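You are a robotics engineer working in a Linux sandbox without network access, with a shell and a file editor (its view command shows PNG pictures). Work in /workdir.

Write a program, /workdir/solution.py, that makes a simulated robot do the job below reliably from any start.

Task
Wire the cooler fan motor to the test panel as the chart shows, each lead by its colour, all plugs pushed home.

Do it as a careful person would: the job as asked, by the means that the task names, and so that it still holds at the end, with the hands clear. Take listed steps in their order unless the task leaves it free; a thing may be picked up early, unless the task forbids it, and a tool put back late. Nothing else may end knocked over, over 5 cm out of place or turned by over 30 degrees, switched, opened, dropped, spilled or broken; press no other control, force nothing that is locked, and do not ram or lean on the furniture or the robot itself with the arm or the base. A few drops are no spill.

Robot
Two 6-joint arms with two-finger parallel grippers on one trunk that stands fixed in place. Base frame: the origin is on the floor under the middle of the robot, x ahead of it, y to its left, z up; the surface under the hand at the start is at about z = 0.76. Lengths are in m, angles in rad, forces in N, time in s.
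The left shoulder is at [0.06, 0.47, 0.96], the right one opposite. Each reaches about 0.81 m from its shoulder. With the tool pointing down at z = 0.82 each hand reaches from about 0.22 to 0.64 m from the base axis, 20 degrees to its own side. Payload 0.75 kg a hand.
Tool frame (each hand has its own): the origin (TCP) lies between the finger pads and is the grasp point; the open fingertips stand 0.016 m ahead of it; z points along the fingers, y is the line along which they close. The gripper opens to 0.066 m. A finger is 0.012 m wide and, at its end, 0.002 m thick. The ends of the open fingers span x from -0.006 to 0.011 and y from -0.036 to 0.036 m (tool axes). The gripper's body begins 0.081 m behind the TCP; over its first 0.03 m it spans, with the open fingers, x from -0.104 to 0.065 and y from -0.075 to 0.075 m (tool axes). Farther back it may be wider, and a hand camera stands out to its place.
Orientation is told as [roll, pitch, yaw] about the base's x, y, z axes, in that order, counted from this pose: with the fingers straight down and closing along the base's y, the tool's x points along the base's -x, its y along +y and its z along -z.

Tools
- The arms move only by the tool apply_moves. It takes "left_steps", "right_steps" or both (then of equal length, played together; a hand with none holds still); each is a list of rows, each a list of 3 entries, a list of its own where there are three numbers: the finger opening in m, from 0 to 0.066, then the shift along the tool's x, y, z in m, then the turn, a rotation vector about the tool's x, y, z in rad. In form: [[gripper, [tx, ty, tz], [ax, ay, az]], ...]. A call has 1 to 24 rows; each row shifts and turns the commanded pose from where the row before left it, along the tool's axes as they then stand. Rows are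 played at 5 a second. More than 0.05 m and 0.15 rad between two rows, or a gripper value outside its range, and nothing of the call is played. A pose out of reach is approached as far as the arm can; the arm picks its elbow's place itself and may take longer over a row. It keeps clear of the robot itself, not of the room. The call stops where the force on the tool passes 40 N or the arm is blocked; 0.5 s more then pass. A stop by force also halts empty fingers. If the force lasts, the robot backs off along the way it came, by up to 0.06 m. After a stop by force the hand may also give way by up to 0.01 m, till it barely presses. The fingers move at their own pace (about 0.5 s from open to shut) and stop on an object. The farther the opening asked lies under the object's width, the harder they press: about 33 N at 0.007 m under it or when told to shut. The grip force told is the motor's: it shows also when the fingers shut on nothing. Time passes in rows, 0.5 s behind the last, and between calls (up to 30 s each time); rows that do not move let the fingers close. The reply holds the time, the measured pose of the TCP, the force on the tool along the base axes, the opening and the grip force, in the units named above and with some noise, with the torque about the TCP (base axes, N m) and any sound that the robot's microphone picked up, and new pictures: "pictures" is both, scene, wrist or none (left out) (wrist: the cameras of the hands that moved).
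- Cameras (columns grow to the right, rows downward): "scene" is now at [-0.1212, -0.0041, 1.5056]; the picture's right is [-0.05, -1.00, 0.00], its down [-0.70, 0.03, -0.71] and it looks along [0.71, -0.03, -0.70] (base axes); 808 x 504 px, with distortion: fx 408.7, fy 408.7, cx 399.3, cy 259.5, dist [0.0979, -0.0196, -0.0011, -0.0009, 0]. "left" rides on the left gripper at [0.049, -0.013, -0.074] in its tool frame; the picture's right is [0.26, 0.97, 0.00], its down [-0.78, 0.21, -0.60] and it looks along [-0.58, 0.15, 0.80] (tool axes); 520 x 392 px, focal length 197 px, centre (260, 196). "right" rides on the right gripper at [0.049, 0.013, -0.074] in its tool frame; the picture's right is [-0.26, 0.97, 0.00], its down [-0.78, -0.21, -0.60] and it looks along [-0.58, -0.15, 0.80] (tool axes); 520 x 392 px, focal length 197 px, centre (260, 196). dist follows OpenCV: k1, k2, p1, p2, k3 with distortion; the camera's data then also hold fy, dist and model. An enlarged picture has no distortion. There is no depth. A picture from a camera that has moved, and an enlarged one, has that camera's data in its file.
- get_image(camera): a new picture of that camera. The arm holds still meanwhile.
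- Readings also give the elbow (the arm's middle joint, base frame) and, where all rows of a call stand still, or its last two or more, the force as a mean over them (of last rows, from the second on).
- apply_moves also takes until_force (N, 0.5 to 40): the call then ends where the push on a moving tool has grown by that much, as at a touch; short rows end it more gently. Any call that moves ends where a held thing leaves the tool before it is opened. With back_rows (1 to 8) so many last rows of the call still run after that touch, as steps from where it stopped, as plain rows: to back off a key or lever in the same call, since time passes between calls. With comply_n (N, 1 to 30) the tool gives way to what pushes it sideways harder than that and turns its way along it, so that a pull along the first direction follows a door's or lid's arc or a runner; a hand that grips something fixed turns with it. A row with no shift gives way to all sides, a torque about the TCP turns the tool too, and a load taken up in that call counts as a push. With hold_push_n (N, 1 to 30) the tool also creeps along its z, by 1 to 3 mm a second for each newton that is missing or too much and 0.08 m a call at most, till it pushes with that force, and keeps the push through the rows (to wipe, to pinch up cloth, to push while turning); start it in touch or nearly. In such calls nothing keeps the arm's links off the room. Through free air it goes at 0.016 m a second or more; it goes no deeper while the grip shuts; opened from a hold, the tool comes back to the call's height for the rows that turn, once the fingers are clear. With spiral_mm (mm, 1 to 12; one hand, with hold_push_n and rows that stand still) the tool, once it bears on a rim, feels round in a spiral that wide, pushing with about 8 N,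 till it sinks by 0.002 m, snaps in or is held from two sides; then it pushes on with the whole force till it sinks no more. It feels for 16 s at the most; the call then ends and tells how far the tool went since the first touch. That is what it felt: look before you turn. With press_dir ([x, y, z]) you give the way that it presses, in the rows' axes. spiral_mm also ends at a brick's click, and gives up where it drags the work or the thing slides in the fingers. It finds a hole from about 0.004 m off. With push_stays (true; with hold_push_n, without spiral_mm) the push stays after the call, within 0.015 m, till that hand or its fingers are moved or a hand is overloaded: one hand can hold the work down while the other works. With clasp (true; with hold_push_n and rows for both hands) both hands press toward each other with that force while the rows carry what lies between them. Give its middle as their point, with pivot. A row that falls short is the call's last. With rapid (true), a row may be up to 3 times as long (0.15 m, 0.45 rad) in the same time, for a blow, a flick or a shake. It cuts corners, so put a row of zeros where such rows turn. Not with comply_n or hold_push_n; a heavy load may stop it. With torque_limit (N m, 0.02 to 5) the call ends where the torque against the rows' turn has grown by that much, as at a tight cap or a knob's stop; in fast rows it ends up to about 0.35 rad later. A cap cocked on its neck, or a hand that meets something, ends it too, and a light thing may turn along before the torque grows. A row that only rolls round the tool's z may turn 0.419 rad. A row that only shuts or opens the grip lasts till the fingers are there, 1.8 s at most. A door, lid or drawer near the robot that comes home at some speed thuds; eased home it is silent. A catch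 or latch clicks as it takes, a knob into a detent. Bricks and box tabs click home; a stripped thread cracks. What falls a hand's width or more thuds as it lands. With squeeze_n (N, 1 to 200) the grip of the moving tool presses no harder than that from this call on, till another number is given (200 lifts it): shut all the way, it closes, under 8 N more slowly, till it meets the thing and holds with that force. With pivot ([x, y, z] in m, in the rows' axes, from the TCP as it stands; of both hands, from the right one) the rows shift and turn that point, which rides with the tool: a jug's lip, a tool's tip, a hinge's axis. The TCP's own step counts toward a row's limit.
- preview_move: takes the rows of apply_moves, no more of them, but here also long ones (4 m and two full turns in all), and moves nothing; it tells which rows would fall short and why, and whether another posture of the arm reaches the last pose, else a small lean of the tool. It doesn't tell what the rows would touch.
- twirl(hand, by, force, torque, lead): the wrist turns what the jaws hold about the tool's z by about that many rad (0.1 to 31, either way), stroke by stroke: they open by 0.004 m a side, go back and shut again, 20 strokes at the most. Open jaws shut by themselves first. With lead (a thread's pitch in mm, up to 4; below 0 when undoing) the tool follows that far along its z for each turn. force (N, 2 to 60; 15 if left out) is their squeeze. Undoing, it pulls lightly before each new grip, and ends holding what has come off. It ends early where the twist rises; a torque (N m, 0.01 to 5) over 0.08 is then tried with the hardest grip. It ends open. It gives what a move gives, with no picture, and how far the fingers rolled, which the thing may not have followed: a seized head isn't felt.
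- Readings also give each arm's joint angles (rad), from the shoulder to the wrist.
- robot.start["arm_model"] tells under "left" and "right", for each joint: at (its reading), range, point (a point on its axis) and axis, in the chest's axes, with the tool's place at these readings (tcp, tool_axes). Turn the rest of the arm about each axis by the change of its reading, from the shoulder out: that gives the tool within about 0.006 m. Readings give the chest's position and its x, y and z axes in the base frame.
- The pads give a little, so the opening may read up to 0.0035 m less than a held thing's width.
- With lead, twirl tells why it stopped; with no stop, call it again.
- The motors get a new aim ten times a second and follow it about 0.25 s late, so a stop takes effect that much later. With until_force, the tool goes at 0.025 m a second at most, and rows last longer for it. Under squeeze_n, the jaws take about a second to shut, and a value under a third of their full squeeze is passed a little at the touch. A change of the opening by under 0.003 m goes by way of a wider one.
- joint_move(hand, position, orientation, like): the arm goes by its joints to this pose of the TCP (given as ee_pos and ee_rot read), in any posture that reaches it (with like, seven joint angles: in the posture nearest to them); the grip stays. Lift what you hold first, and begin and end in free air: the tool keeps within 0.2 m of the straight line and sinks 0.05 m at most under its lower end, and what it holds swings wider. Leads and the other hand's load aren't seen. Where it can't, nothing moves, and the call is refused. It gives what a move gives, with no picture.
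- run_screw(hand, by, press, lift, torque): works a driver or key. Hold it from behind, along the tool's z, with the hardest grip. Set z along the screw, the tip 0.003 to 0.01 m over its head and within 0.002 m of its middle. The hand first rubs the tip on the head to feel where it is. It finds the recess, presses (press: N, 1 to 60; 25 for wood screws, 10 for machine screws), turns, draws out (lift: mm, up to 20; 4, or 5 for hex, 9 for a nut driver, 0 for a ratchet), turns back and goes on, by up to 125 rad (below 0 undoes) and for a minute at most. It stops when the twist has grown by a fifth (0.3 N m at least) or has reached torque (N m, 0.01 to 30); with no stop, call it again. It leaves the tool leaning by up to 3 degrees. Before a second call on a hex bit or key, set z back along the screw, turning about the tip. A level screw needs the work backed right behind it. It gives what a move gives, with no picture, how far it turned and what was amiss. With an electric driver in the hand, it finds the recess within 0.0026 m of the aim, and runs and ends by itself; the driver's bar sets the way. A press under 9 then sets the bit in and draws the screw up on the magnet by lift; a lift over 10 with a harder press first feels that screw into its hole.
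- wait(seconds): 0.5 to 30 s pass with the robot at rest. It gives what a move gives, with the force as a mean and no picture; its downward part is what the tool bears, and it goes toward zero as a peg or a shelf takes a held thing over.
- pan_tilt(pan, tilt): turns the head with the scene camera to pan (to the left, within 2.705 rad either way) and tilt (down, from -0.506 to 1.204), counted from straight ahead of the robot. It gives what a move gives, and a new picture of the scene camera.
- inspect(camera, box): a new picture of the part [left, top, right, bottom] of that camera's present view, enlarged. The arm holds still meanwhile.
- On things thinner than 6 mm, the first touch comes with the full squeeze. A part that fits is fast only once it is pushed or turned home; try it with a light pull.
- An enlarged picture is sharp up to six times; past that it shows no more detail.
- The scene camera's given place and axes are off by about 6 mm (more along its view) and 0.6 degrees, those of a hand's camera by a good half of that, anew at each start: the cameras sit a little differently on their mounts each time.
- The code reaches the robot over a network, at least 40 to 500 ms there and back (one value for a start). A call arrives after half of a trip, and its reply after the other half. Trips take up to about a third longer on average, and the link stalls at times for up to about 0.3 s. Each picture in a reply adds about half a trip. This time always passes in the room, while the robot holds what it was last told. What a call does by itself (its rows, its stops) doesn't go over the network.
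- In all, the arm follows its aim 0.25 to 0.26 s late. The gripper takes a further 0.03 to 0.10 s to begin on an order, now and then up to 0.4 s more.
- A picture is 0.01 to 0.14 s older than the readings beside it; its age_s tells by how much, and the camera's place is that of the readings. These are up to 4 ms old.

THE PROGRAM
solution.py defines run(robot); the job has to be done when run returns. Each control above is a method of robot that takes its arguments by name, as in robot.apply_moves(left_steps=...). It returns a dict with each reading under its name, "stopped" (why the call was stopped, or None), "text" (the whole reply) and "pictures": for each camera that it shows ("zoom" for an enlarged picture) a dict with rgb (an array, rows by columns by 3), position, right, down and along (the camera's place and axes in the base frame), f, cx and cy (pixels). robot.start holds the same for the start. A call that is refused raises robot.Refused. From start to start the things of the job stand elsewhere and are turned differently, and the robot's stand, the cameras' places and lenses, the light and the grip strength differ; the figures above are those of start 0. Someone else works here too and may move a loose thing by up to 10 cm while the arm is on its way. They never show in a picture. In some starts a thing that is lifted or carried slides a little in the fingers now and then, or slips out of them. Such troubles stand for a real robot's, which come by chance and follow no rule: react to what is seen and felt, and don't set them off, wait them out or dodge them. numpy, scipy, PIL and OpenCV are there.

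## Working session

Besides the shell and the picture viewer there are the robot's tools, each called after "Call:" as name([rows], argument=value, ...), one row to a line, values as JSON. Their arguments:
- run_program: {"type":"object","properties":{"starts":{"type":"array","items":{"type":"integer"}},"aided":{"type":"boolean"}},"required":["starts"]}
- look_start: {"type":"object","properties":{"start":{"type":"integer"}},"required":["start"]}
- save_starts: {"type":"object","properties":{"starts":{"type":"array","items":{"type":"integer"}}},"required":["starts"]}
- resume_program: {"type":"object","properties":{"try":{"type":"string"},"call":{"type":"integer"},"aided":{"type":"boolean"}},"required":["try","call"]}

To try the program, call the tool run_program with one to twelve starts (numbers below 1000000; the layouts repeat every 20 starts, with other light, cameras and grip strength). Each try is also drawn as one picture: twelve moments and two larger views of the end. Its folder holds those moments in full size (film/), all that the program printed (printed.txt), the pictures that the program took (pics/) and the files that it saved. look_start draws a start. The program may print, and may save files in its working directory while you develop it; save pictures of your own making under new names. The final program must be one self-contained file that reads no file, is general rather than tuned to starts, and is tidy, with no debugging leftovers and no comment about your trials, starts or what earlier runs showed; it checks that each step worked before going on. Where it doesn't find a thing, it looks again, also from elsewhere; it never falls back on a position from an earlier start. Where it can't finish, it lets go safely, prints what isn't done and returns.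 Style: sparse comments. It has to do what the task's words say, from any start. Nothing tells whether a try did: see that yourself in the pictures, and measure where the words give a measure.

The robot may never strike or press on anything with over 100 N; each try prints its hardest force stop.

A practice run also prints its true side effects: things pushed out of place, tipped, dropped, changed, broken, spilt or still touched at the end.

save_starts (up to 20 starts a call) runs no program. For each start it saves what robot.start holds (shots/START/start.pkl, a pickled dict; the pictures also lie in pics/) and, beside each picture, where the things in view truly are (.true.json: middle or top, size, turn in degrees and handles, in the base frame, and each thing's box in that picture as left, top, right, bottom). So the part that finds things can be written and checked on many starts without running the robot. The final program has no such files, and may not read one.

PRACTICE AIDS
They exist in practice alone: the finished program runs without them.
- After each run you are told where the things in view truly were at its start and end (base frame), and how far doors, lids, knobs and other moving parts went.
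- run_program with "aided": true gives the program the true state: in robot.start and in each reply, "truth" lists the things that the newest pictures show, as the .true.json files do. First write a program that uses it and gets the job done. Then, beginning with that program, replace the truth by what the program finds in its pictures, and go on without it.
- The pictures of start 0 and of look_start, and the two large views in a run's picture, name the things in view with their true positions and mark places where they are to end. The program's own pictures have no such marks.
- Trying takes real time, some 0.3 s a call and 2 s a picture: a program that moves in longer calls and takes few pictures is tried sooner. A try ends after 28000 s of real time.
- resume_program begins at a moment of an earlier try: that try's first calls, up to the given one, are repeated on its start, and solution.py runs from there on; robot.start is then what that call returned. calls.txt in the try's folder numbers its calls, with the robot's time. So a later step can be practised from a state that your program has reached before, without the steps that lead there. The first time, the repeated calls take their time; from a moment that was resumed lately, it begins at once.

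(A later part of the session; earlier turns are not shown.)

```bash
cd /workdir && ls && md5sum solution.py && wc -l src/* && ls dev
```

```text
__pycache__
dev
pics
runs
shots
solution.py
src
src_014
src_015
src_016
src_018
src_019
src_020
src_021
src_022
src_024
src_026
start0
tools_view.py
tools_view2.py
ca041e10162c43c1c027249b0e64415e  solution.py
  364 src/a_base.py
  342 src/b_vision.py
  288 src/c_motion.py
  339 src/d_plan.py
  469 src/e_job.py
 1802 total
a1.py
a10.py
a11.py
a2.py
a3.py
a4.py
a5.py
a6.py
a7.py
a8.py
a9.py
arch.py
b1.py
b2.py
bb.py
bb2.py
bl.py
blk.py
build.sh
cal.pkl
dp.py
ds.py
ds2.py
ds_016_start41.pkl
ds_016_start42.pkl
ds_016_start43.pkl
ds_016_start44.pkl
ds_016_start45.pkl
ds_016_start46.pkl
ds_016_start49.pkl
ds_016_start50.pkl
ds_016_start53.pkl
ds_016_start54.pkl
ds_016_start55.pkl
ds_016_start56.pkl
ds_018_start61.pkl
ds_018_start62.pkl
ds_018_start63.pkl
ds_018_start64.pkl
ds_018_start65.pkl
ds_018_start69.pkl
ds_018_start70.pkl
e1.py
e2.py
e3.py
e4.py
e5.py
e6.py
e7.py
e8.py
ed.py
end.py
end2.py
evo.py
exp1.py
exp2.py
ext.py
f1.py
fake.py
fk.py
fk2.py
fr.py
fr2.py
fr3.py
fr_019_start80.pkl
fr_019_start81.pkl
fr_019_start82.pkl
fr_019_start87.pkl
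fr_019_start88.pkl
fr_019_start91.pkl
fr_019_start92.pkl
fr_019_start97.pkl
fr_019_start98.pkl
fr_019_start99.pkl
fs.py
ft.py
ft2.py
ft3.py
g1.py
g2.py
g3.py
g4.py
g5.py
g6.py
g7.py
g8.py
g9.py
h1.py
held.pkl
hs.py
hv.py
hv2.py
inject.py
kin.py
lay.py
lay2.py
lay3.py
leads.py
lg.py
lib0.py
loops.py
lying.pkl
m1.py
mont.py
offline.py
p1.py
pc.py
pk.sh
prev.npy
ps.py
ps2.py
pu.py
pu2.py
rims.py
rp.py
rs.py
sn.py
sp.py
sp_019_start80.pkl
sp_019_start81.pkl
sp_019_start82.pkl
sp_019_start87.pkl
sp_019_start88.pkl
sp_019_start91.pkl
sp_019_start92.pkl
sp_019_start97.pkl
sp_019_start98.pkl
sp_019_start99.pkl
sp_020_start102.pkl
sp_020_start104.pkl
sp_020_start105.pkl
sp_020_start106.pkl
sp_020_start108.pkl
sp_020_start109.pkl
sp_020_start110.pkl
sp_020_start113.pkl
sp_020_start114.pkl
sp_020_start115.pkl
sp_020_start116.pkl
sq.py
st.py
su.py
t1.py
t2.py
t3.py
t4.py
t5.py
t6.py
t7.py
t8.py
t9.py
tail.py
td.py
td2.py
te.py
tk.py
tk2.py
tp1.py
tp2.py
tp3.py
tplan.py
tr.sh
ts.sh
tt.sh
tv1.py
unused.py
vis0.py
vs.py
vs2.py
wl.py
x1.py
ym.py
```

View /workdir/pics/can183.png

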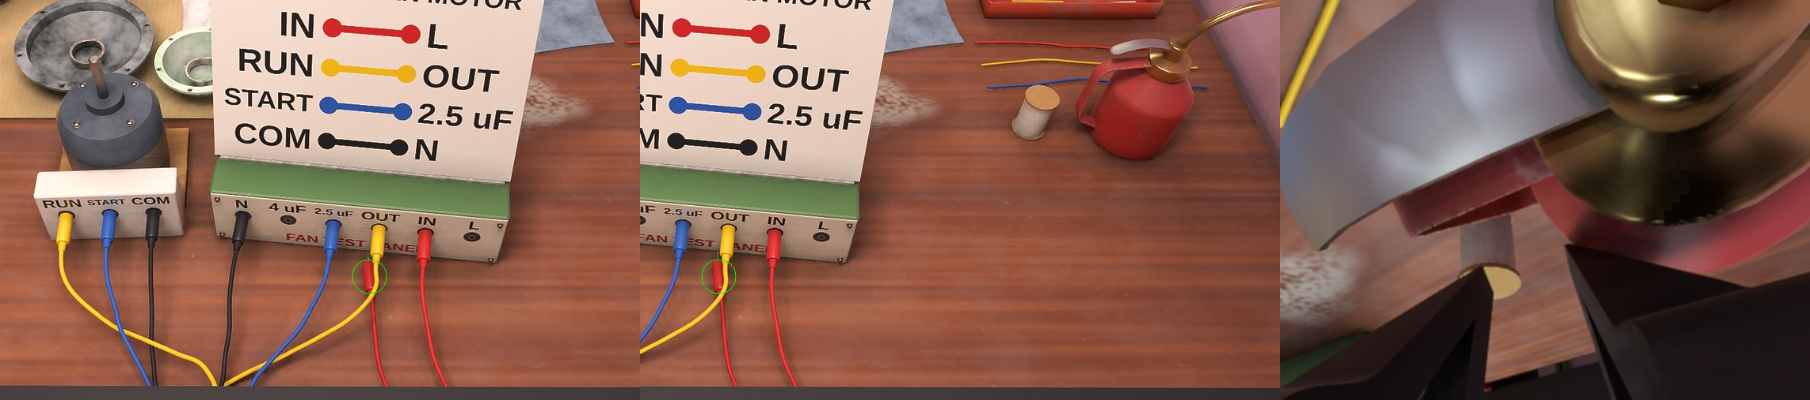

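```bash
cd /workdir && cat src/d_plan.py
```

```text
Plan = namedtuple('Plan', 'cost hand tilt skew plug socket')
TILTS = np.radians([10, 16, 21, 26, 31, 36])
SKEWS = np.radians([-36, -24, -12, 0, 12, 24, 36])
ROLLS = np.radians([-40, -30, -20, -10, 0, 10, 20, 30, 40])
JAW, RELEASE, HOVER, PIN = 0.026, 0.02, 0.07, TIP - HALF
# Before a socket the plug waits low and nose up, so that its wire stays off the robot's platform.
WAITING = dict(gap=0.025, rise=0.04, nose=0.2)
# To ease a unit back at a socket: how far to its left the fingers push, their opening, and how far ahead
# the socket must be for the loops to hang clear of the platform. No socket is shifted by more than LEEWAY.
EASING = {'START': (0.0, 0.038, 0.395), 'L': (-0.017, 0.0, 0.368), 'N': (0.017, 0.0, 0.368)}
LEEWAY = 0.04


def mesh(*values):
    return [a.ravel() for a in np.meshgrid(*values, indexing='ij')]


def flat(points, z=0.0):
    return points * [1, 1, 0] + np.multiply.outer(z, UP)


def grasp_pose(centre, yaw, tilt):
    """The tool with its fingertips on the table, to either side of a lying plug."""
    ahead = 0.006 * np.cos(tilt) + 0.016 * np.sin(tilt) - 0.007
    height = 0.011 * np.sin(tilt) + 0.016 * np.cos(tilt)
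    return flat(centre, TABLE + height) - np.asarray(ahead)[..., None] * heading(yaw), stance(yaw, tilt)


def usual_hold(tilt):
    p, rot = grasp_pose(np.zeros(3), 0.0, tilt)
    return Plug(apply(flip(rot), (TABLE + RADIUS) * UP - p), rot[..., 0, :], 0.0)


class Scout(Rig):
    """Finds the motor, the panel and the plugs."""

    def overlook(self, point, focal=1150):
        box = zoom_box(View(self.scene).project(point), self.scene, focal / self.scene['f'])
        return self.world.settle(View(self.robot.inspect(camera='scene', box=box)['pictures']['zoom']))

    def hidden(self, points, margin=0.0):
        """Whether the motor or the panel stands between the head camera and these points."""
        rays = self.views[0].place - points
        steps = np.arange(0, 0.27, 0.01)[:, None] * (rays / rays[..., 2:])[..., None, :]
        return self.distance(points[..., None, :] + steps).min(-1) < margin

    def locate(self, views, units=ROWS):
        """Brings the poses of the units up to date; tells whether their free sockets were all found."""
        discs, complete = [dark_discs(view) for view in views], True
        for name in units:
            free = [socket for socket in ROWS[name][0] if socket not in self.seated]
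            enough = min(len(free), max(3, len(free) - 2))
            found = [self.world.match(view, blobs, free) if self.located else {} for view, blobs in zip(views, discs)]
            if max(map(len, found)) < enough:
                rows = [find_row(view, blobs, name, free) for view, blobs in zip(views, discs) if len(blobs)]
                pose, hits = max(rows, key=lambda row: len(row[1]), default=(None, {}))
                was = self.world.frame(name)[0][:2]
                if len(hits) >= max(enough, 2) and not (self.located and norm(pose[:2] - was) > 0.13):
                    self.world.reset(name, pose)
                    found = [self.world.match(view, blobs, free) for view, blobs in zip(views, discs)]
            complete &= max(map(len, found)) >= enough
            for i, view in enumerate(views):
                if len(found[i]) >= min(2, len(free)):
                    self.world.learn(view, found[i])
                    used = np.array(list(found[i].values())).reshape(-1, 1, 2)
                    discs[i] = discs[i][np.all(norm(discs[i][:, :2] - used) > 1, 0)]
        return complete

    def look(self):
        for hand in HANDS:
            self.park(hand)
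        for tilt, x in ((0.9, 0.42), (0.75, 0.55), (1.05, 0.35)):
            if self.scene is None:
                self.state = self.robot.pan_tilt(pan=0.0, tilt=tilt)
                self.scene = self.state['pictures']['scene']
            self.views = [self.overlook(np.array([x, y, TABLE])) for y in (0, 0.3, -0.3)]
            if self.locate(self.views) or self.located:
                self.located = True
                self.table = TableMap([self.world.settle(view) for view in self.views], self.hidden)
                return
            self.scene = None
        raise Setback('the sockets of the motor and the panel are not to be seen')

    def socketed(self, view, name):
        """Fits the plug that should sit in a socket."""
        inward = self.world.frame(name)[1]
        start = Plug(self.world.socket(name) - HALF * inward, inward, 0)
        fits = [fit_plug(view, look, start, level_frame(inward), [0.004, 0.003, 0.0003, 0.03, 0.005])
                for look in LOOKS[COLOUR[name]] if look != 'bleached']
        return max(fits, key=lambda fit: fit.score)

    def loose_plugs(self, colour, views, extra=0):
        found = [plug for view in views
                 for plug in lying_plugs(view, LOOKS[colour][0], TableMap.LOW + 0.04, TableMap.HIGH - 0.04)
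                 if plug.score > 0.6 and self.distance(plug.centre) > 0.008
                 and (view.hand or not self.hidden(plug.centre) and self.table.around(plug.centre) > 0.4)]
        plugs = []
        for plug in sorted(found, key=lambda plug: -plug.score):
            if all(norm(plug.centre - other.centre) > 0.011 for other in plugs):
                plugs.append(plug)
        return plugs[:len(set(CHART[colour]) - self.seated) + extra]

    def visit(self, hand, points, yaw, dip, far, cost):
        """Takes a picture from the best of these ways for a hand's camera to look at a point, if any will do."""
        rot = stance(yaw, np.pi / 2 - dip - 0.2 + 0 * yaw)
        eye = points - far[:, None] * (np.cos(dip) * heading(yaw) - np.sin(dip) * UP)
        q = self.solve(hand, eye - rot @ EYE[hand], rot)
        cost = (cost + self.strain(hand, q, 0.066) + penalty(self.clearance(hand, q, 0.066), 0.05, 8)
                + 0.3 * norm(q - self.joints(hand)))
        if not np.isfinite(cost.min()):
            return []
        self.travel(hand, q[cost.argmin()], opening=0.066)
        return [self.glance(hand)]

    def calibrate(self, hand):
        """Shows the sockets to a hand's camera from several sides, to learn where that arm truly stands."""
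        views = []
        for swing, dip, far in ((55, 38, 0.34), (25, 58, 0.27), (0, 48, 0.23)):
            origin, inward, left = self.world.frame('panel')
            more, turn, aside = mesh((0, 0.03, 0.06), np.radians([0, 10, 20]), (0.06, 0.1, 0.14))
            yaw = bearing(inward) - SIDE[hand] * (np.radians(swing) + turn)
            for view in self.visit(hand, origin + np.outer(SIDE[hand] * aside, left), yaw, np.radians(dip), far + more,
                                   5 * more + turn + 3 * np.abs(aside - 0.08)):
                views.append(view)
                self.sight(view, 3)
        for side in (1, -1) if views else ():
            corner, pixel, clarity = fingertip([self.world.settle(view) for view in views], side)
            if clarity > 0.42:
                self.world.learn_mount(views[-1], corner, pixel)
        self.park(hand)

    def search(self, colour):
        """Looks for a lead's loose plugs with the hands' cameras."""
        plugs = []
        for hand in HANDS:
            for x, y in ((0.26, 0.06), (0.28, 0.3), (0.5, 0.3)):
                yaw, far = mesh(np.radians([0, -30, -60, -90]) * SIDE[hand], (0.26, 0.3, 0.34))
                views = self.visit(hand, np.array([x, SIDE[hand] * y, TABLE]), yaw, 1.2, far, 10 * far)
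                plugs = self.loose_plugs(colour, views)
                if plugs:
                    break
            self.park(hand)
            if plugs:
                break
        return plugs

    def strays(self, colour, plug, views):
        """Where the views agree on another lead in the way of the fingers: distances aside of a plug, and heights."""
        s, t, h = mesh(np.arange(-0.034, 0.011, 0.002), np.arange(-0.016, 0.017, 0.002), np.arange(0.002, 0.045, 0.002))
        points = flat(plug.centre, TABLE) + np.stack([s, t, h], -1) @ level_frame(unit(flat(plug.axis)))
        found = np.zeros(len(points), bool)
        for other in set(CHART) - {colour, 'black'}:
            votes, vetoed = 0, False
            for view in views:
                pixels, blur = view.project(points), int(0.003 * view.scale(plug.centre)) | 1
                shown = view.shows(pixels) & ~view.behind_fingers(points, 0.002)
                there = sample(cv2.dilate(view.mask(other), np.ones((blur, blur))), pixels) > 0.5
                votes, vetoed = votes + (shown & there) * (2 if view.hand else 1), vetoed | shown & ~there
            found |= (votes > 2) & ~vetoed & (s > -0.011 - 0.5 * h)
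        return np.abs(t[found]), h[found]

    def sight(self, view, least):
        """Takes in the free sockets that a hand's camera shows."""
        found = self.world.match(view, dark_discs(view), [name for name in OWNER if name not in self.seated])
        if len(found) < least:
            return {}
        self.world.learn(view, found)
        return found


class Planner(Scout):
    """Chooses arm, grasp and posture."""

    def __init__(self, robot):
        super().__init__(robot)
        self.failed, self.undone, self.steps = [], dict.fromkeys(CHART, 0), dict.fromkeys(CHART, 0)

    def facing(self, name, held, roll, gap, rise=0.0, nose=0.0):
        """The tool with a held plug in line with a socket and its tip this far before the face."""
        _, inward, left = self.world.frame(name)
        rot = stance(bearing(inward), np.arcsin(held.axis[..., 2]), roll)
        rot = spin(-nose * left) @ between(apply(rot, held.axis), inward) @ rot
        return self.world.socket(name) - gap * inward + rise * UP - apply(rot, held.centre + TIP * held.axis), rot

    def insertions(self, hand, name, held, roll):
        """The cost of each way into a socket, and the readings at which it begins."""
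        seat, front, waiting = (self.solve(hand, *self.facing(name, held, roll, **where))
                                for where in (dict(gap=-PIN), dict(gap=0.024), WAITING))
        soft = np.maximum(self.softness(hand, seat, self.world.frame(name)[1]) / 0.003 - 1, 0)
        cost = (self.strain(hand, seat, RELEASE, close=True, skip=name) + 5 * soft ** 2
                + penalty(self.arms[hand].bend(seat), 1.2, 10)
                + sum(self.strain(hand, q, 0.01, close=True, skip=name) for q in (front, waiting)) / 2)
        return cost + 1.5 * roll ** 2 + 3 * np.maximum(norm(seat - waiting) + norm(seat - front) - 1.0, 0), waiting

    def grasps(self, hand, centre, yaw, tilt):
        """The cost of each way to grasp a lying plug, and the readings at which it begins."""
        p, rot = grasp_pose(centre, yaw, tilt)
        low, high = self.solve(hand, p, rot), self.solve(hand, p + HOVER * UP, rot)
        spheres = hand_spheres(JAW)
        centres = p[..., None, :] + spheres[:, :3] @ flip(rot)
        undersides = (centres - spheres[:, 3:] * UP)[..., 2:, :]
        crowding = (self.table.may_be_filled(undersides) * ramp(undersides[..., 2], 0.88, 0.8)).max(-1)
        passing = self.distance(flat(centres[..., :2, :], SOCKET_Z), self.seated).min(-1)
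        return (self.strain(hand, low, JAW, close=True) + self.strain(hand, high, JAW) / 2 + 4 * crowding
                + penalty(passing, 0.013, 12) + 3 * np.maximum(norm(high - low) - 0.7, 0)), high

    def entangled(self, colour, plug):
        """Whether other wires lie where the fingers close."""
        points = plug.centre + patch(range(-14, 10, 3), (-14, -11, -8, 8, 11, 14)) @ level_frame(plug.axis)[:2]
        return any(self.table.at(layer, points).sum() > 2 for other, layer in self.table.leads.items()
                   if other not in (colour, 'black'))

    def plan(self, plug, socket, hands=HANDS):
        """The best way to take a lying plug to a socket, or with no socket just to pick it up."""
        plans, dip = [], -np.arcsin(plug.axis[2])
        for hand in hands:
            tilt, skew = mesh(TILTS, SKEWS)
            cost, q = self.grasps(hand, plug.centre, bearing(plug.axis) + skew, tilt - dip)
            cost = cost + 4 * (tilt - 0.45) ** 2 + 6 * skew ** 2 + 0.1 * norm(q - self.rest(hand))
            for old in self.failed:
                if old.hand == hand and norm(old.plug.centre - plug.centre) < 0.008:
                    cost += 1.5 + 2 * (np.abs(skew - old.skew) < 0.1)
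            if socket:
                held_tilt, roll = mesh(TILTS, ROLLS)
                after, goal = self.insertions(hand, socket, usual_hold(held_tilt), roll)
                cost += np.where(tilt[:, None] == held_tilt, after + 0.04 * norm(q[:, None] - goal) ** 2, np.inf).min(1)
            i = cost.argmin()
            plans.append(Plan(cost[i], hand, tilt[i] - dip, skew[i], plug, socket))
        return min(plans, key=lambda plan: plan.cost)

    def mouth(self, name):
        """Where the wire leaves a plug in this socket."""
        return self.world.socket(name) - 0.045 * self.world.frame(name)[1]

    def spots(self):
        """Open places on the table, with a cost for how narrow each is."""
        x, y = mesh(np.arange(0.23, 0.56, 0.015), np.arange(-0.44, 0.45, 0.025))
        points = np.stack([x, y, 0 * x + TABLE + RADIUS], -1)
        taken = ~self.table.bare | np.any(list(self.table.leads.values()), 0)
        room = self.table.at(self.table.room(taken), points)
        keep = (self.table.around(points) > 0.6) & (self.distance(points, self.seated) > 0.045)
        return points[keep], (penalty(room, 0.035, 4) + penalty(x - self.table.edge, 0.1, 8))[keep]

    def onward(self, centres, yaws, socket):
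        """The cost of taking plugs that lay like this to a socket."""
        costs = []
        for hand, tilt in product(HANDS, TILTS[[2, 3, 4]]):
            after, goal = self.insertions(hand, socket, usual_hold(tilt), ROLLS)
            if np.isfinite(after.min()):
                cost, q = self.grasps(hand, centres, yaws, tilt + 0 * yaws)
                costs.append(cost + (after + 0.04 * norm(q[:, None] - goal) ** 2).min(1))
        return np.min(costs + [np.full(len(centres), np.inf)], 0)

    def sideways(self, name):
        """The direction along the faces from a socket toward the one at its lead's other end."""
        left = unit(sum(self.world.frame(owner)[2] for owner in ROWS))
        return left * np.sign((self.world.socket(PARTNER[name]) - self.world.socket(name)) @ left)

    def ends(self, colour):
        """A lead's free sockets in working order. A short lead between the units begins where there is
        less room, and at its other end when it has to be laid anew."""
        first, second = CHART[colour]
        run = self.world.socket(second) - self.world.socket(first)
        if OWNER[first] != OWNER[second] and norm(run) < 0.15 and (run[0] < -0.045) != self.undone[colour] % 2:
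            first, second = second, first
        return [name for name in (first, second) if name not in self.seated]

    def choose(self, colour, plugs, candidates):
        """The next step with a lead, if any; a plug that no arm can take to its socket is moved."""
        free, plans = self.ends(colour), []
        moving = 4 + 1.5 * self.steps[colour] if len(free) == 1 else 12
        for plug in candidates:
            doubt = 3 * self.entangled(colour, plug) + 4 * max(0.85 - plug.score, 0)
            side = np.cross(plug.axis, sum(other.centre - plug.centre for other in plugs)) @ UP
            for name in free + [None]:
                plan = self.plan(plug, name)
                extra = (side * self.sideways(name)[1] < 0) + 5.5 * (name != free[0]) if name else moving
                plans.append(plan._replace(cost=plan.cost + doubt + extra))
        return min((plan for plan in plans if np.isfinite(plan.cost)), key=lambda plan: plan.cost, default=None)

    def buries(self, colour, other):
        """Whether this lead's loop would come to lie over a loose plug of the other."""
        name = CHART[colour][0]
        start, way = self.world.socket(name), self.sideways(name)
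        width = (self.world.socket(PARTNER[name]) - start) @ way
        return any(-0.04 < (plug.centre - start) @ way < width + 0.04 and plug.centre[0] < start[0] + 0.02
                   for plug in self.loose_plugs(other, self.views))

    def front(self, points, depth):
        """These points, set at a depth before the faces of the motor and the panel."""
        points = flat(points, SOCKET_Z)
        ahead = np.arange(0.6, 0.2, -0.004)
        lines = points[..., None, :] * [0, 1, 1] + ahead[:, None] * [1, 0, 0]
        first = np.where(self.distance(lines) < depth, ahead, points[..., :1] - depth).min(-1)
        return points * [0, 1, 1] + first[..., None] * [1, 0, 0]

    def landings(self, colour, name, shift):
        """Places for a lead's free plug while the other goes into this socket, the best first."""
        start, way = self.world.socket(name), self.sideways(name)
        reach = np.arange(0.6 * LENGTH[colour], 0.05, -0.015)
        legs = np.array([(self.world.socket(taken) - start) @ way for taken in self.seated | {name}])
        cost = penalty(np.abs(reach[:, None] - 0.03 - legs), 0.08).sum(1) - 0.5 * reach
        end = self.world.socket(PARTNER[name])
        points = end + (reach[np.argsort(cost)[:8], None] - abs(shift) / 2 - (end - start) @ way) * way
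        points = self.front(points, np.clip(end[0] - self.table.edge - 0.06, 0.05, 0.075) + shift / 2)
        return np.maximum(points, [self.table.edge + 0.04, -np.inf, 0])

    def lift_spots(self, point, ahead):
        """Places over which to lift a lead whose plug was taken here, the best first."""
        behind = flat(point - 0.08 * ahead)
        return behind + np.linspace(0, 0.6, 5)[:, None] * (np.array([self.table.edge + 0.09, behind[1], 0]) - behind)

    def aloft(self, hand, colour, spots, yaw):
        """The readings at which a held lead's free plug hangs clear over one of the spots (the first if
        it can), and those at which that plug stands on the table."""
        index, turn, nose, height = mesh(range(len(spots)), np.radians(np.arange(-90, 91, 15)),
                                         np.radians(np.arange(20, 71, 10)), (0.09, 0.05))
        touch = TABLE + LENGTH[colour] + 0.07 - 0.055 * (1 - np.sin(nose))
        p = flat(spots[index], touch) + 0.06 * np.cos(nose)[:, None] * heading(yaw + turn)
        rot = stance(yaw + turn, np.arcsin(self.held[hand].axis[2]) + nose)
        high, low = self.solve(hand, p + np.outer(height, UP), rot), self.solve(hand, p - 0.02 * UP, rot)
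        cost = (self.strain(hand, high, 0.01) + self.strain(hand, low, 0.01) + 2 * turn ** 2 + 2 * (nose - 0.9) ** 2
                + 0.5 * index - 50 * height + 0.2 * norm(high - self.joints(hand)) ** 2 + norm(high - low) ** 2)
        if not np.isfinite(cost.min()):
            raise Setback(f'the {hand} arm cannot lift the {colour} lead clear')
        return high[cost.argmin()], low[cost.argmin()]

    def drawn_out(self, hand, colour, name, end):
        """The readings at which a held lead lies stretched from its other end past this socket."""
        (_, inward, left), held = self.world.frame(name), self.held[hand]
        p = self.facing(name, held, 0.0, **WAITING)[0]
        side = np.sign((p - end) @ left)
        spare = max(LENGTH[colour] - 0.08 - abs((p - end) @ left), 0)
        share, turn, rise, nose = mesh((1, 0.7, 0.4, 0), (0, 0.3, 0.6), (0.01, 0.03, 0.06), (0.2, 0.4, 0.6))
        q = self.solve(hand, p + np.outer(side * spare * share, left) + np.outer(rise, UP),
                       stance(bearing(inward) + side * turn, np.arcsin(held.axis[2]) + nose))
        return q[np.argmin(self.strain(hand, q, 0.01) + 6 * (1 - share) - turn + 15 * rise - nose)]
```

```bash
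cd /workdir && cat src/e_job.py
```

```text
class Job(Planner):
    """Picks the plugs up and pushes them home."""

    def __init__(self, robot):
        super().__init__(robot)
        self.hangs, self.misses = dict.fromkeys(CHART, 0), dict.fromkeys(CHART, 0)
        self.colour, self.lodged, self.shaky, self.shunned, self.places = None, None, {}, [], {}
        self.early, self.late = ['L', 'N', 'L', 'N'], ['START', 'START']

    def spot(self, hand, colour, plug, reach):
        """Finds a lying plug again with the hand's camera."""
        view = self.zoom(hand, plug.centre, 1.6)
        plug = refind(view, colour, plug, reach)
        if plug is None:
            raise Setback(f'the {colour} plug is not where it was seen')
        return view, plug

    def touch_down(self, hand, p, rot):
        """Lowers the tool until it meets the table, which is expected at p."""
        for force in (6, 6, 9, 12):
            touched = self.line(hand, p - 0.012 * UP, rot, until_force=force)
            height = self.tool(hand)[0][2] - p[2]
            if touched and height < 0.002:
                break
        return height

    def examine(self, hand, colour):
        """Measures how the plug sits between the fingers."""
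        (p, rot), held = self.tool(hand), self.held[hand]
        view = self.zoom(hand, p + rot @ (held.centre + 0.012 * held.axis), 2.4)
        fit = held_plug(view, colour, held)
        if fit.score > max(0.5, min(held.score - 0.15, 0.7)):
            self.held[hand] = held = fit
        proud = HALF + (held.centre - [-0.006, 0, 0.016]) @ held.axis
        if not 0.001 < proud < 0.025 or not 0.05 < held.axis[2] < 0.75:
            raise Setback(f'the {colour} plug sits badly in the fingers')
        return view

    def pick(self, colour, plan):
        hand, plug = plan.hand, plan.plug

        def pose(rise):
            p, rot = grasp_pose(plug.centre, bearing(plug.axis) + plan.skew, plan.tilt)
            return p + rise * UP, rot

        self.travel(hand, self.solve(hand, *pose(HOVER)), opening=JAW)
        views = list(self.views)
        for reach in (0.025, 0.012, 0.012):
            view, plug = self.spot(hand, colour, plug, reach)
            views.append(view)
            turned = abs(plug.axis[2] - plan.plug.axis[2]) > 0.07
            if turned:
                better = self.plan(plug, plan.socket, [hand])
                plan = better if np.isfinite(better.cost) else plan._replace(plug=plug)
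            if reach < 0.02 and not turned:
                break
            self.line(hand, *pose(0.024))
        aside, height = self.strays(colour, plug, views)
        if self.misses[colour] < 4 and np.sum(aside < np.where(height > 0.021, 0.001, 0.007)) > 10:
            self.shunned.append(plug.centre)
            raise Setback(f'another lead lies across the {colour} plug')
        if len(aside) > 12:
            # Shut fingers pass between the wires, and part them as they open.
            self.line(hand, *pose(0.05))
            self.grip(hand, 0.002)
            self.line(hand, *pose(plug.centre[2] - TABLE + RADIUS + 0.005), pace=0.3)
            self.grip(hand, 0.019 + 0.017 * abs(np.tan(plan.skew)))
        elif norm(self.tool(hand)[0] - pose(0.024)[0]) > 0.003:
            self.line(hand, *pose(0.016))
        if self.touch_down(hand, *pose(0)) > 0.008:
            raise Setback('the fingers came down on something')
        self.grip(hand, 0.0)
        self.hold(hand, colour, usual_hold(plan.tilt - np.arcsin(plug.axis[2])))
        # A pin that lies under a seated plug is drawn out from there first.
        backs = np.outer((0, 0.015, 0.03), plug.axis * [1, 1, 0])
        above = flat(plug.centre + np.outer((HALF, TIP), plug.axis) - backs[:, None], SOCKET_Z)
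        back = backs[np.minimum(self.distance(above, self.seated).min(1), 0.008).argmax()]
        for rise in (0.012, 0.045) if back.any() else (0.045,):
            p, rot = pose(rise)
            self.line(hand, p - back, rot)
        self.examine(hand, colour)

    def hold(self, hand, colour, plug):
        if not 0.0075 < self.width(hand) < 0.0118:
            raise Setback(f'the fingers did not close on the {colour} plug alone')
        self.held[hand] = plug

    def unplug(self, name, latched=True):
        """Draws a plug out of its socket; tells which hand has it."""
        colour, hold = COLOUR[name], usual_hold(0.45)
        ways = {hand: self.insertions(hand, name, hold, ROLLS) for hand in HANDS}
        hand = min(HANDS, key=lambda hand: ways[hand][0].min())
        cost, q = ways[hand]
        if not np.isfinite(cost.min()):
            raise Setback(f'no hand can get at the plug in {name}')
        roll, inward = ROLLS[cost.argmin()], self.world.frame(name)[1]
        self.travel(hand, q[cost.argmin()], opening=RELEASE + 0.004)
        for rise in (0.03, 0.016):
            self.line(hand, *self.facing(name, hold, roll, -PIN, rise))
            view = self.zoom(hand, self.world.socket(name) - HALF * inward, 1.6)
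            plug = self.socketed(view, name)
            if plug.score > 0.5:
                self.world.loosen(OWNER[name], [0.001, 0.001, 0.005])
                self.world.learn(view, {name: view.project(plug.centre + HALF * inward)}, 0.0006)
        self.line(hand, *self.facing(name, hold, roll, -PIN), pace=0.3)
        self.grip(hand, 0.0)
        self.hold(hand, colour, hold)
        popped = self.pull(hand, name)
        self.world.loosen(OWNER[name], [0.004, 0.002, 0.03])
        if latched and not popped:
            self.let_go(hand, RELEASE)
            raise Setback(f'the plug did not come out of {name}')
        self.seated.discard(name)
        self.back_off(hand, 0.035)
        self.heard.clear()
        self.examine(hand, colour)
        return hand

    def lay(self, hand, colour):
        """Puts the held plug down where it can be taken to its socket."""
        held, free = self.held[hand], self.ends(colour)
        anchor, here = self.anchor(colour), self.tool(hand)[0]
        centres, cost = self.spots()
        cost += (25 if anchor is None and not self.hangs[colour] else 5) * norm(centres - here)
        if anchor is not None:
            cost += penalty(LENGTH[colour] - norm(centres - anchor), 0.13, 30)
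        index, yaw = mesh(np.argsort(cost)[:120], np.radians(np.arange(-150, 151, 30)))
        tilt = np.clip(np.arcsin(held.axis[2]), 0.1, 0.7)
        own, q = self.grasps(hand, centres[index], yaw, tilt + 0 * yaw)
        cost = cost[index] + own + 0.2 * norm(q - self.joints(hand)) ** 2
        few = np.argsort(cost)[:500]
        i = few[np.argmin(cost[few] + np.minimum(self.onward(centres[index[few]], yaw[few], free[0]), 20))]
        if np.isfinite(cost[i]):
            self.travel(hand, q[i], anchor=anchor)
            self.touch_down(hand, *grasp_pose(centres[index[i]], yaw[i], tilt))
        self.let_go(hand)

    def let_go(self, hand, opening=JAW):
        self.grip(hand, opening)
        p, rot = self.tool(hand)
        self.line(hand, p - 0.03 * rot[:, 2] + 0.025 * UP)

    def anchor(self, colour):
        return next((self.mouth(name) for name in CHART[colour] if name in self.seated), None)

    def hang(self, hand, colour, name, shift):
        """Carries a lead hanging free, and lays it out from near its second socket past its first."""
        p, rot = self.tool(hand)
        ahead = unit(flat(rot @ self.held[hand].axis))
        lifts = flat(p + 0.04 * np.array([-ahead, 0 * ahead, unit(flat(self.arms[hand].shoulder - p))]), TABLE + 0.15)
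        self.line(hand, lifts[np.minimum(self.arms[hand].slack(self.solve(hand, lifts, rot)), 0.1).argmax()], pace=1.0)
        high, low = self.aloft(hand, colour, self.lift_spots(p, ahead), bearing(ahead))
        self.travel(hand, low)
        self.glide(hand, high, 0.25)
        high, low = self.aloft(hand, colour, self.landings(colour, name, shift), bearing(self.world.frame(name)[1]))
        self.travel(hand, high, pace=0)
        self.glide(hand, low, 0)
        self.glide(hand, self.drawn_out(hand, colour, name, self.tool(hand)[0]), 0.6)

    def approach(self, hand, name):
        """The roll with which to enter a socket, and the readings at which to wait before it."""
        cost, q = self.insertions(hand, name, self.held[hand], ROLLS)
        i = np.argmin(cost + 0.04 * norm(q - self.joints(hand)) ** 2)
        if not np.isfinite(cost[i]):
            raise Setback(f'the plug cannot be brought to {name} as it is held')
        return ROLLS[i], q[i]

    def aim(self, hand, colour, name, roll, gap, reach):
        """Holds the plug just before a socket and measures both; tells whether the socket was seen."""
        # The farther out the camera sits, the more its own finger hides, and the hand steps aside for it.
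        out = abs(EYE[hand][1] + self.world.x[self.world.part[hand, 'mount']][1])
        aside = 2.3 * max(out - 0.012, 0) - 0.11 * (gap + 0.01)
        for more in (0, 0.007):
            p, rot = self.facing(name, self.held[hand], roll, gap)
            self.line(hand, p - SIDE[hand] * (aside + more) * rot[:, 1], rot)
            view = self.examine(hand, colour)
            centre, share = fit_disc(view, self.world.socket(name), self.world.frame(name)[2], reach)
            if share > 0.25:
                self.world.learn(view, {name: view.project(centre)}, 0.0004)
                return True
        return False

    def tip(self, hand, name):
        """Where the held plug's tip stands from a socket: inward, to the left and up."""
        (p, rot), held = self.tool(hand), self.held[hand]
        tip = p + rot @ (held.centre + TIP * held.axis)
        return level_frame(self.world.frame(name)[1]) @ (tip - self.world.socket(name))

    def nudge(self, hand, name, ahead, astray, load=None):
        """Steps along a socket's axis and back toward it, adding load to the push; gives the push then read.
        In free air, a joint that turns back is helped across its friction."""
        frame, jac = level_frame(self.world.frame(name)[1]), self.arms[hand].jacobian(self.joints(hand))
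        change = np.linalg.solve(jac, np.r_[np.r_[ahead, -0.8 * astray] @ frame, 0, 0, 0])
        if load is None:
            way = np.sign(change)
            change += way * np.maximum(self.FRICTION / 4 - way * self.lag[hand], 0) * ramp(way * change, 0.0005, 0.0015)
        else:
            change += load * frame[0] @ jac[:3] / self.STIFFNESS
        reply = self.shift_aim(hand, change)
        return np.inf if reply['stopped'] else -frame[0] @ reply[hand + '_force']

    def relax(self, hand, slack):
        self.shift_aim(hand, np.clip(slack, -self.FRICTION, self.FRICTION) - self.lag[hand])

    def regrip(self, hand, name):
        """Lets a half-entered plug line itself up with its socket."""
        held, drop, self.lodged = self.held[hand], 0.0, name
        self.grip(hand, 0.015)
        self.grip(hand, 0.0)
        while self.width(hand) < 0.0075 and drop < 0.008:
            self.grip(hand, 0.015)
            self.line(hand, self.tool(hand)[0] - 0.005 * UP, pace=0.3)
            self.grip(hand, 0.0)
            drop += 0.005
        rot, level = self.tool(hand)[1], np.array([1, 0, 1])
        axis = unit(self.world.frame(name)[1] @ rot * level)
        self.hold(hand, COLOUR[name], Plug(held.centre + drop * rot[2] * level, axis, 0))
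        self.lodged = None

    def creep(self, hand, name, roll, offset):
        """Brings the tip up to the face, the more slowly the farther it is off its line."""
        self.line(hand, *self.facing(name, self.held[hand], roll, 0.011), pace=0.3)
        for _ in range(20):
            tip = self.tip(hand, name)
            astray = tip[1:] - offset
            ahead = 0.0007 + 0.0018 * ramp(norm(astray), 0.0018, 0.0005)
            if tip[0] > -0.003 or self.nudge(hand, name, ahead, astray) > 20:
                break

    def push(self, hand, name, offset):
        """Feeds the pin in, steering the hand back on the axis at every step; tells where it ended."""
        slack, mark = self.lag[hand], len(self.heard)
        idle = min(-self.world.frame(name)[1] @ self.state[hand + '_force'], 15)
        tip, origin, free, stuck, eased, met = self.tip(hand, name), np.zeros(3), 1.0, 0, False, 0.0
        for _ in range(45):
            inside = tip[0] > 0.003
            astray = tip[1:] - np.clip(tip[1:], -0.0015, 0.0015) if inside else tip[1:] - offset
            load = (1 - free) * (2.5 if inside else 1.5 if stuck < 3 else 0)
            force = self.nudge(hand, name, 0.0005 + 0.002 * free, astray, load) - idle
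            before, tip = tip, self.tip(hand, name) - origin
            free = ramp(tip[0] - before[0], 0.0003, 0.002)
            stuck += free < 0.5
            if 'snap' in self.heard[mark:]:
                break
            # A pin that enters goes on under a growing push; one on the rim stops dead, but may slip in when eased.
            dead = not eased and tip[0] < min(met + 0.0015, 0.0085)
            if tip[0] < 0.003 and stuck > 5 or (tip[0] < 0.003 or dead) and force > 10:
                self.relax(hand, slack)
                before, tip, stuck, force = tip, self.tip(hand, name) - origin, 2, 0.0
                if tip[0] < before[0] + 0.0006:
                    return 'rim'
            met = tip[0] if force < 3.5 else met
            entered = eased or tip[0] > max(0.006, met + 0.0025)
            if entered and not eased and (force > 13.5 or tip[0] > PIN):
                self.relax(hand, slack)
                self.regrip(hand, name)
                tip, eased, free = np.array([min(tip[0], 0.009), 0, 0]), True, 0.0
                origin = self.tip(hand, name) - tip
            elif force > (24 if entered else 17) or tip[0] > PIN + 0.004 or norm(tip[1:]) > 0.005:
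                break
        self.relax(hand, slack)
        return 'home' if self.heard[mark:][-1:] == ['snap'] else 'stuck'

    def pull(self, hand, name):
        """Draws the held plug back a little in the same way; tells whether it popped free."""
        self.relax(hand, np.zeros(6))
        origin, mark, tip, free = self.tip(hand, name), len(self.heard), np.zeros(3), 0.0
        for _ in range(16):
            astray = tip[1:] - np.clip(tip[1:], -0.001, 0.001)
            force = self.nudge(hand, name, -0.0005 - 0.001 * free, astray, 2.5 * (free - 1))
            before, tip = tip, self.tip(hand, name) - origin
            free = ramp(before[0] - tip[0], 0.0003, 0.002)
            if 'pop' in self.heard[mark:] or abs(force) > 28 or tip[0] < -0.011:
                break
        self.relax(hand, self.lag[hand])
        return 'pop' in self.heard[mark:]

    def back_off(self, hand, distance):
        p, rot = self.tool(hand)
        self.line(hand, p - distance * rot @ self.held[hand].axis, pace=0.3)

    def insert(self, hand, colour, name):
        roll, q = self.approach(hand, name)
        self.travel(hand, q, pace=0.7, anchor=self.anchor(colour), berth=0.02)
        self.world.loosen(OWNER[name], [0.001, 0.001, 0.005])
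        self.sight(self.glance(hand), 1)
        offsets = patch(np.arange(-2, 2.1, 0.2), np.arange(-1.7, 2.4, 0.2))
        odds, felt = np.exp(-(norm(offsets - [0, -0.0002 if colour == 'black' else 0.0003]) / 0.0015) ** 2), False
        for _ in range(7):
            if not felt and not any([self.aim(hand, colour, name, roll, 0.024, 0.008),
                                     self.aim(hand, colour, name, roll, 0.014, 0.004)]):
                self.world.loosen(OWNER[name], [0.02, 0.02, 0.05])
                raise Setback(f'{name} is not where it was seen')
            self.creep(hand, name, roll, offsets[odds.argmax()])
            end, missed = self.push(hand, name, offsets[odds.argmax()]), self.tip(hand, name)
            self.world.loosen(OWNER[name], [0.001, 0.001, 0.01])
            if end == 'home':
                self.seated.add(name)
                self.shaky.pop(name, None)
                self.let_go(hand, RELEASE)
                return
            # Meeting the face early or late tells how far off the plug was judged along the line of sight.
            felt, held = not felt and end == 'rim' and 0.003 < abs(missed[0]) < 0.0085, self.held[hand]
            if felt:
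                self.held[hand] = held._replace(centre=held.centre + missed[0] * unit(EYE[hand] - held.centre))
                continue
            odds *= 1 - 0.8 * np.exp(-(norm(offsets - missed[1:]) / 0.0011) ** 2)
            self.back_off(hand, 0.03)
            self.world.loosen(OWNER[name], [0.002, 0.002, 0.02])
        raise Setback(f'the {colour} plug did not go into {name}')

    def make_room(self, name):
        """Eases a unit back a little if the loops would hang against the robot's platform; tells whether it did."""
        beside, opening, roomy = EASING[name]
        frame, start = level_frame(self.world.frame(name)[1]), self.world.socket(name)
        along, aside, _ = frame @ (start - self.places[name])
        wanted = min(roomy - start[0], LEEWAY, np.sqrt(max(LEEWAY ** 2 - aside ** 2, 0)) - along)
        if wanted < 0.008:
            return False
        tilt, roll = mesh(np.radians([25, 32, 39, 46]), np.radians([-20, -10, 0, 10, 20]))
        rot = stance(bearing(frame[0]) + 0 * tilt, tilt, roll)
        p = start + [0, beside, 0.014] @ frame - rot @ [-0.006, 0, 0.016]
        ways = []
        for hand in HANDS:
            low, high = self.solve(hand, p, rot), self.solve(hand, p + [-0.025, 0, 0.05] @ frame, rot)
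            cost = (self.strain(hand, low, opening, close=True) + self.strain(hand, high, opening) + 12 * roll ** 2
                    + 1000 * self.softness(hand, low, frame[0]))
            ways.append((cost.min(), hand, cost.argmin(), high))
        cost, hand, i, high = min(ways)
        if not np.isfinite(cost):
            return False
        self.travel(hand, high[i], opening=opening, berth=0.02)
        self.line(hand, p[i] - 0.012 * frame[0], rot[i], pace=0.4)
        slack, tip, free = self.lag[hand], frame @ (self.tool(hand)[0] - p[i]), 1.0
        for _ in range(50):
            astray = tip[1:] - np.clip(tip[1:], -0.003, 0.003) * (tip[0] > -0.003)
            force = self.nudge(hand, name, 0.0005 + 0.0025 * free, astray, 2 * (1 - free))
            before, tip = tip, frame @ (self.tool(hand)[0] - p[i])
            free = ramp(tip[0] - before[0], 0.0003, 0.002)
            if tip[0] > wanted - 0.003 or max(force, norm(self.state[hand + '_force'])) > 31 or norm(tip[1:]) > 0.011:
                break
        self.relax(hand, slack)
        self.world.loosen(OWNER[name], [0.02, 0.012, 0.1])
        self.world.update(lambda x: self.world.socket(name, x), start + max(tip[0], 0) * frame[0], 0.004)
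        self.line(hand, self.tool(hand)[0] + [-0.02, 0, 0.05] @ frame)
        return True

    def depth(self, name):
        """How deep the plug in a socket shows to be."""
        plug = max((self.socketed(view, name) for view in self.views), key=lambda plug: plug.score)
        return (plug.centre - self.world.socket(name)) @ plug.axis if plug.score > 0.4 else 0

    def audit(self):
        """Strikes off plugs that have left their sockets, and notes those that may not be home: one that
        was let go half in, or after a stray pop the one that stands out most."""
        popped, lodged, self.heard, self.lodged = 'pop' in self.heard, self.lodged, [], None
        empty = {name for view in self.views for name in self.world.match(view, dark_discs(view), sorted(self.seated))
                 if self.socketed(view, name).score < 0.5}
        gone = {name for name in empty
                if popped or len(self.loose_plugs(COLOUR[name], self.views, 1)) > len(self.ends(COLOUR[name]))}
        self.seated -= gone
        if lodged and max(self.socketed(view, lodged).score for view in self.views) > 0.5:
            self.seated.add(lodged)
            self.shaky[lodged] = 0
        elif popped and self.seated and not gone:
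            self.shaky[min(self.seated, key=self.depth)] = 0

    def advance(self, colour):
        """Does the next thing that this lead needs."""
        plugs = self.loose_plugs(colour, self.views) or self.search(colour)
        open_plugs = [plug for plug in plugs
                      if self.misses[colour] > 3 or all(norm(plug.centre - point) > 0.012 for point in self.shunned)]
        plan = self.choose(colour, plugs, open_plugs)
        taken = [name for name in CHART[colour] if name in self.seated]
        if taken and (plan is None or self.misses[colour] % 4 == 3):
            hand, stays = self.unplug(taken[0]), False
            self.undone[colour] += 1
            name = self.ends(colour)[0]
        elif plan is None:
            raise Setback(f'no hand can get at a loose {colour} plug')
        else:
            self.failed.append(plan)
            self.pick(colour, plan)
            hand, name = self.failed.pop().hand, plan.socket
            if name is None:
                return self.lay(hand, colour)
            offsets = [plug.centre - self.mouth(name) for plug in plugs if plug is not plan.plug]
            stays = taken or any(offset @ self.sideways(name) > 0.06 and norm(offset) < 0.9 * LENGTH[colour]
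                                 for offset in offsets)
        if not stays:
            self.approach(hand, name)
            self.hang(hand, colour, name, (0, 0.03, -0.02)[self.hangs[colour] % 3])
            self.hangs[colour] += 1
        self.insert(hand, colour, name)

    def recover(self):
        """Puts down what a hand still holds, and lifts the hands off the table."""
        for name in ROWS:
            self.world.loosen(name, [0.003, 0.002, 0.02])
        for hand in HANDS:
            try:
                if self.held[hand] and self.ends(self.colour):
                    self.lay(hand, self.colour)
                elif self.tool(hand)[0][2] < 0.83:
                    self.let_go(hand)
            except SETBACKS as trouble:
                print(trouble)
                self.grip(hand, JAW)

    def next_lead(self):
        """A lead that is begun comes first, then one that lies where the next loop will go."""
        todo = [colour for colour in CHART if self.ends(colour) and self.steps[colour] < 12]
        todo.sort(key=lambda colour: (len(self.ends(colour)), self.misses[colour] // 3))
        if todo and len(self.ends(todo[0])) == 2 and todo[0] != self.colour:
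            todo.sort(key=lambda other, first=todo[0]: other == first or not self.buries(first, other))
        return todo[0] if todo else None

    def ease(self, names):
        while names:
            if self.make_room(names.pop(0)):
                return True
        return False

    def step(self):
        """Does the next part of the job that the last look calls for; tells whether there was one.
        The motor is eased back last, which draws the finished loops off the platform."""
        if self.ease(self.early):
            return True
        self.audit()
        shaky = next((name for name, tries in self.shaky.items() if name in self.seated and tries < 3), None)
        self.colour = colour = COLOUR[shaky] if shaky else self.next_lead()
        if shaky:
            self.shaky[shaky] += 1
            self.insert(self.unplug(shaky, latched=False), colour, shaky)
        elif colour:
            self.steps[colour] += 1
            self.misses[colour] += 1
            self.advance(colour)
            self.misses[colour], self.shunned, self.failed = 0, [], []
        return colour is not None or self.ease(self.late)

    def work(self):
        untried = list(HANDS)
        for _ in range(50):
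            try:
                self.look()
                if untried:
                    while untried:
                        self.calibrate(untried.pop(0))
                    continue
                self.places = self.places or {name: self.world.socket(name) for name in OWNER}
                if not self.step():
                    return
            except SETBACKS as trouble:
                print(trouble)
                self.recover()


def run(robot):
    job = Job(robot)
    job.work()
    for colour, names in CHART.items():
        for name in names:
            if name not in job.seated:
                print(f'Not done: the {colour} lead is not plugged into {name}.')
            elif name in job.shaky:
                print(f'Not done: the {colour} plug in {name} may not be home.')
```

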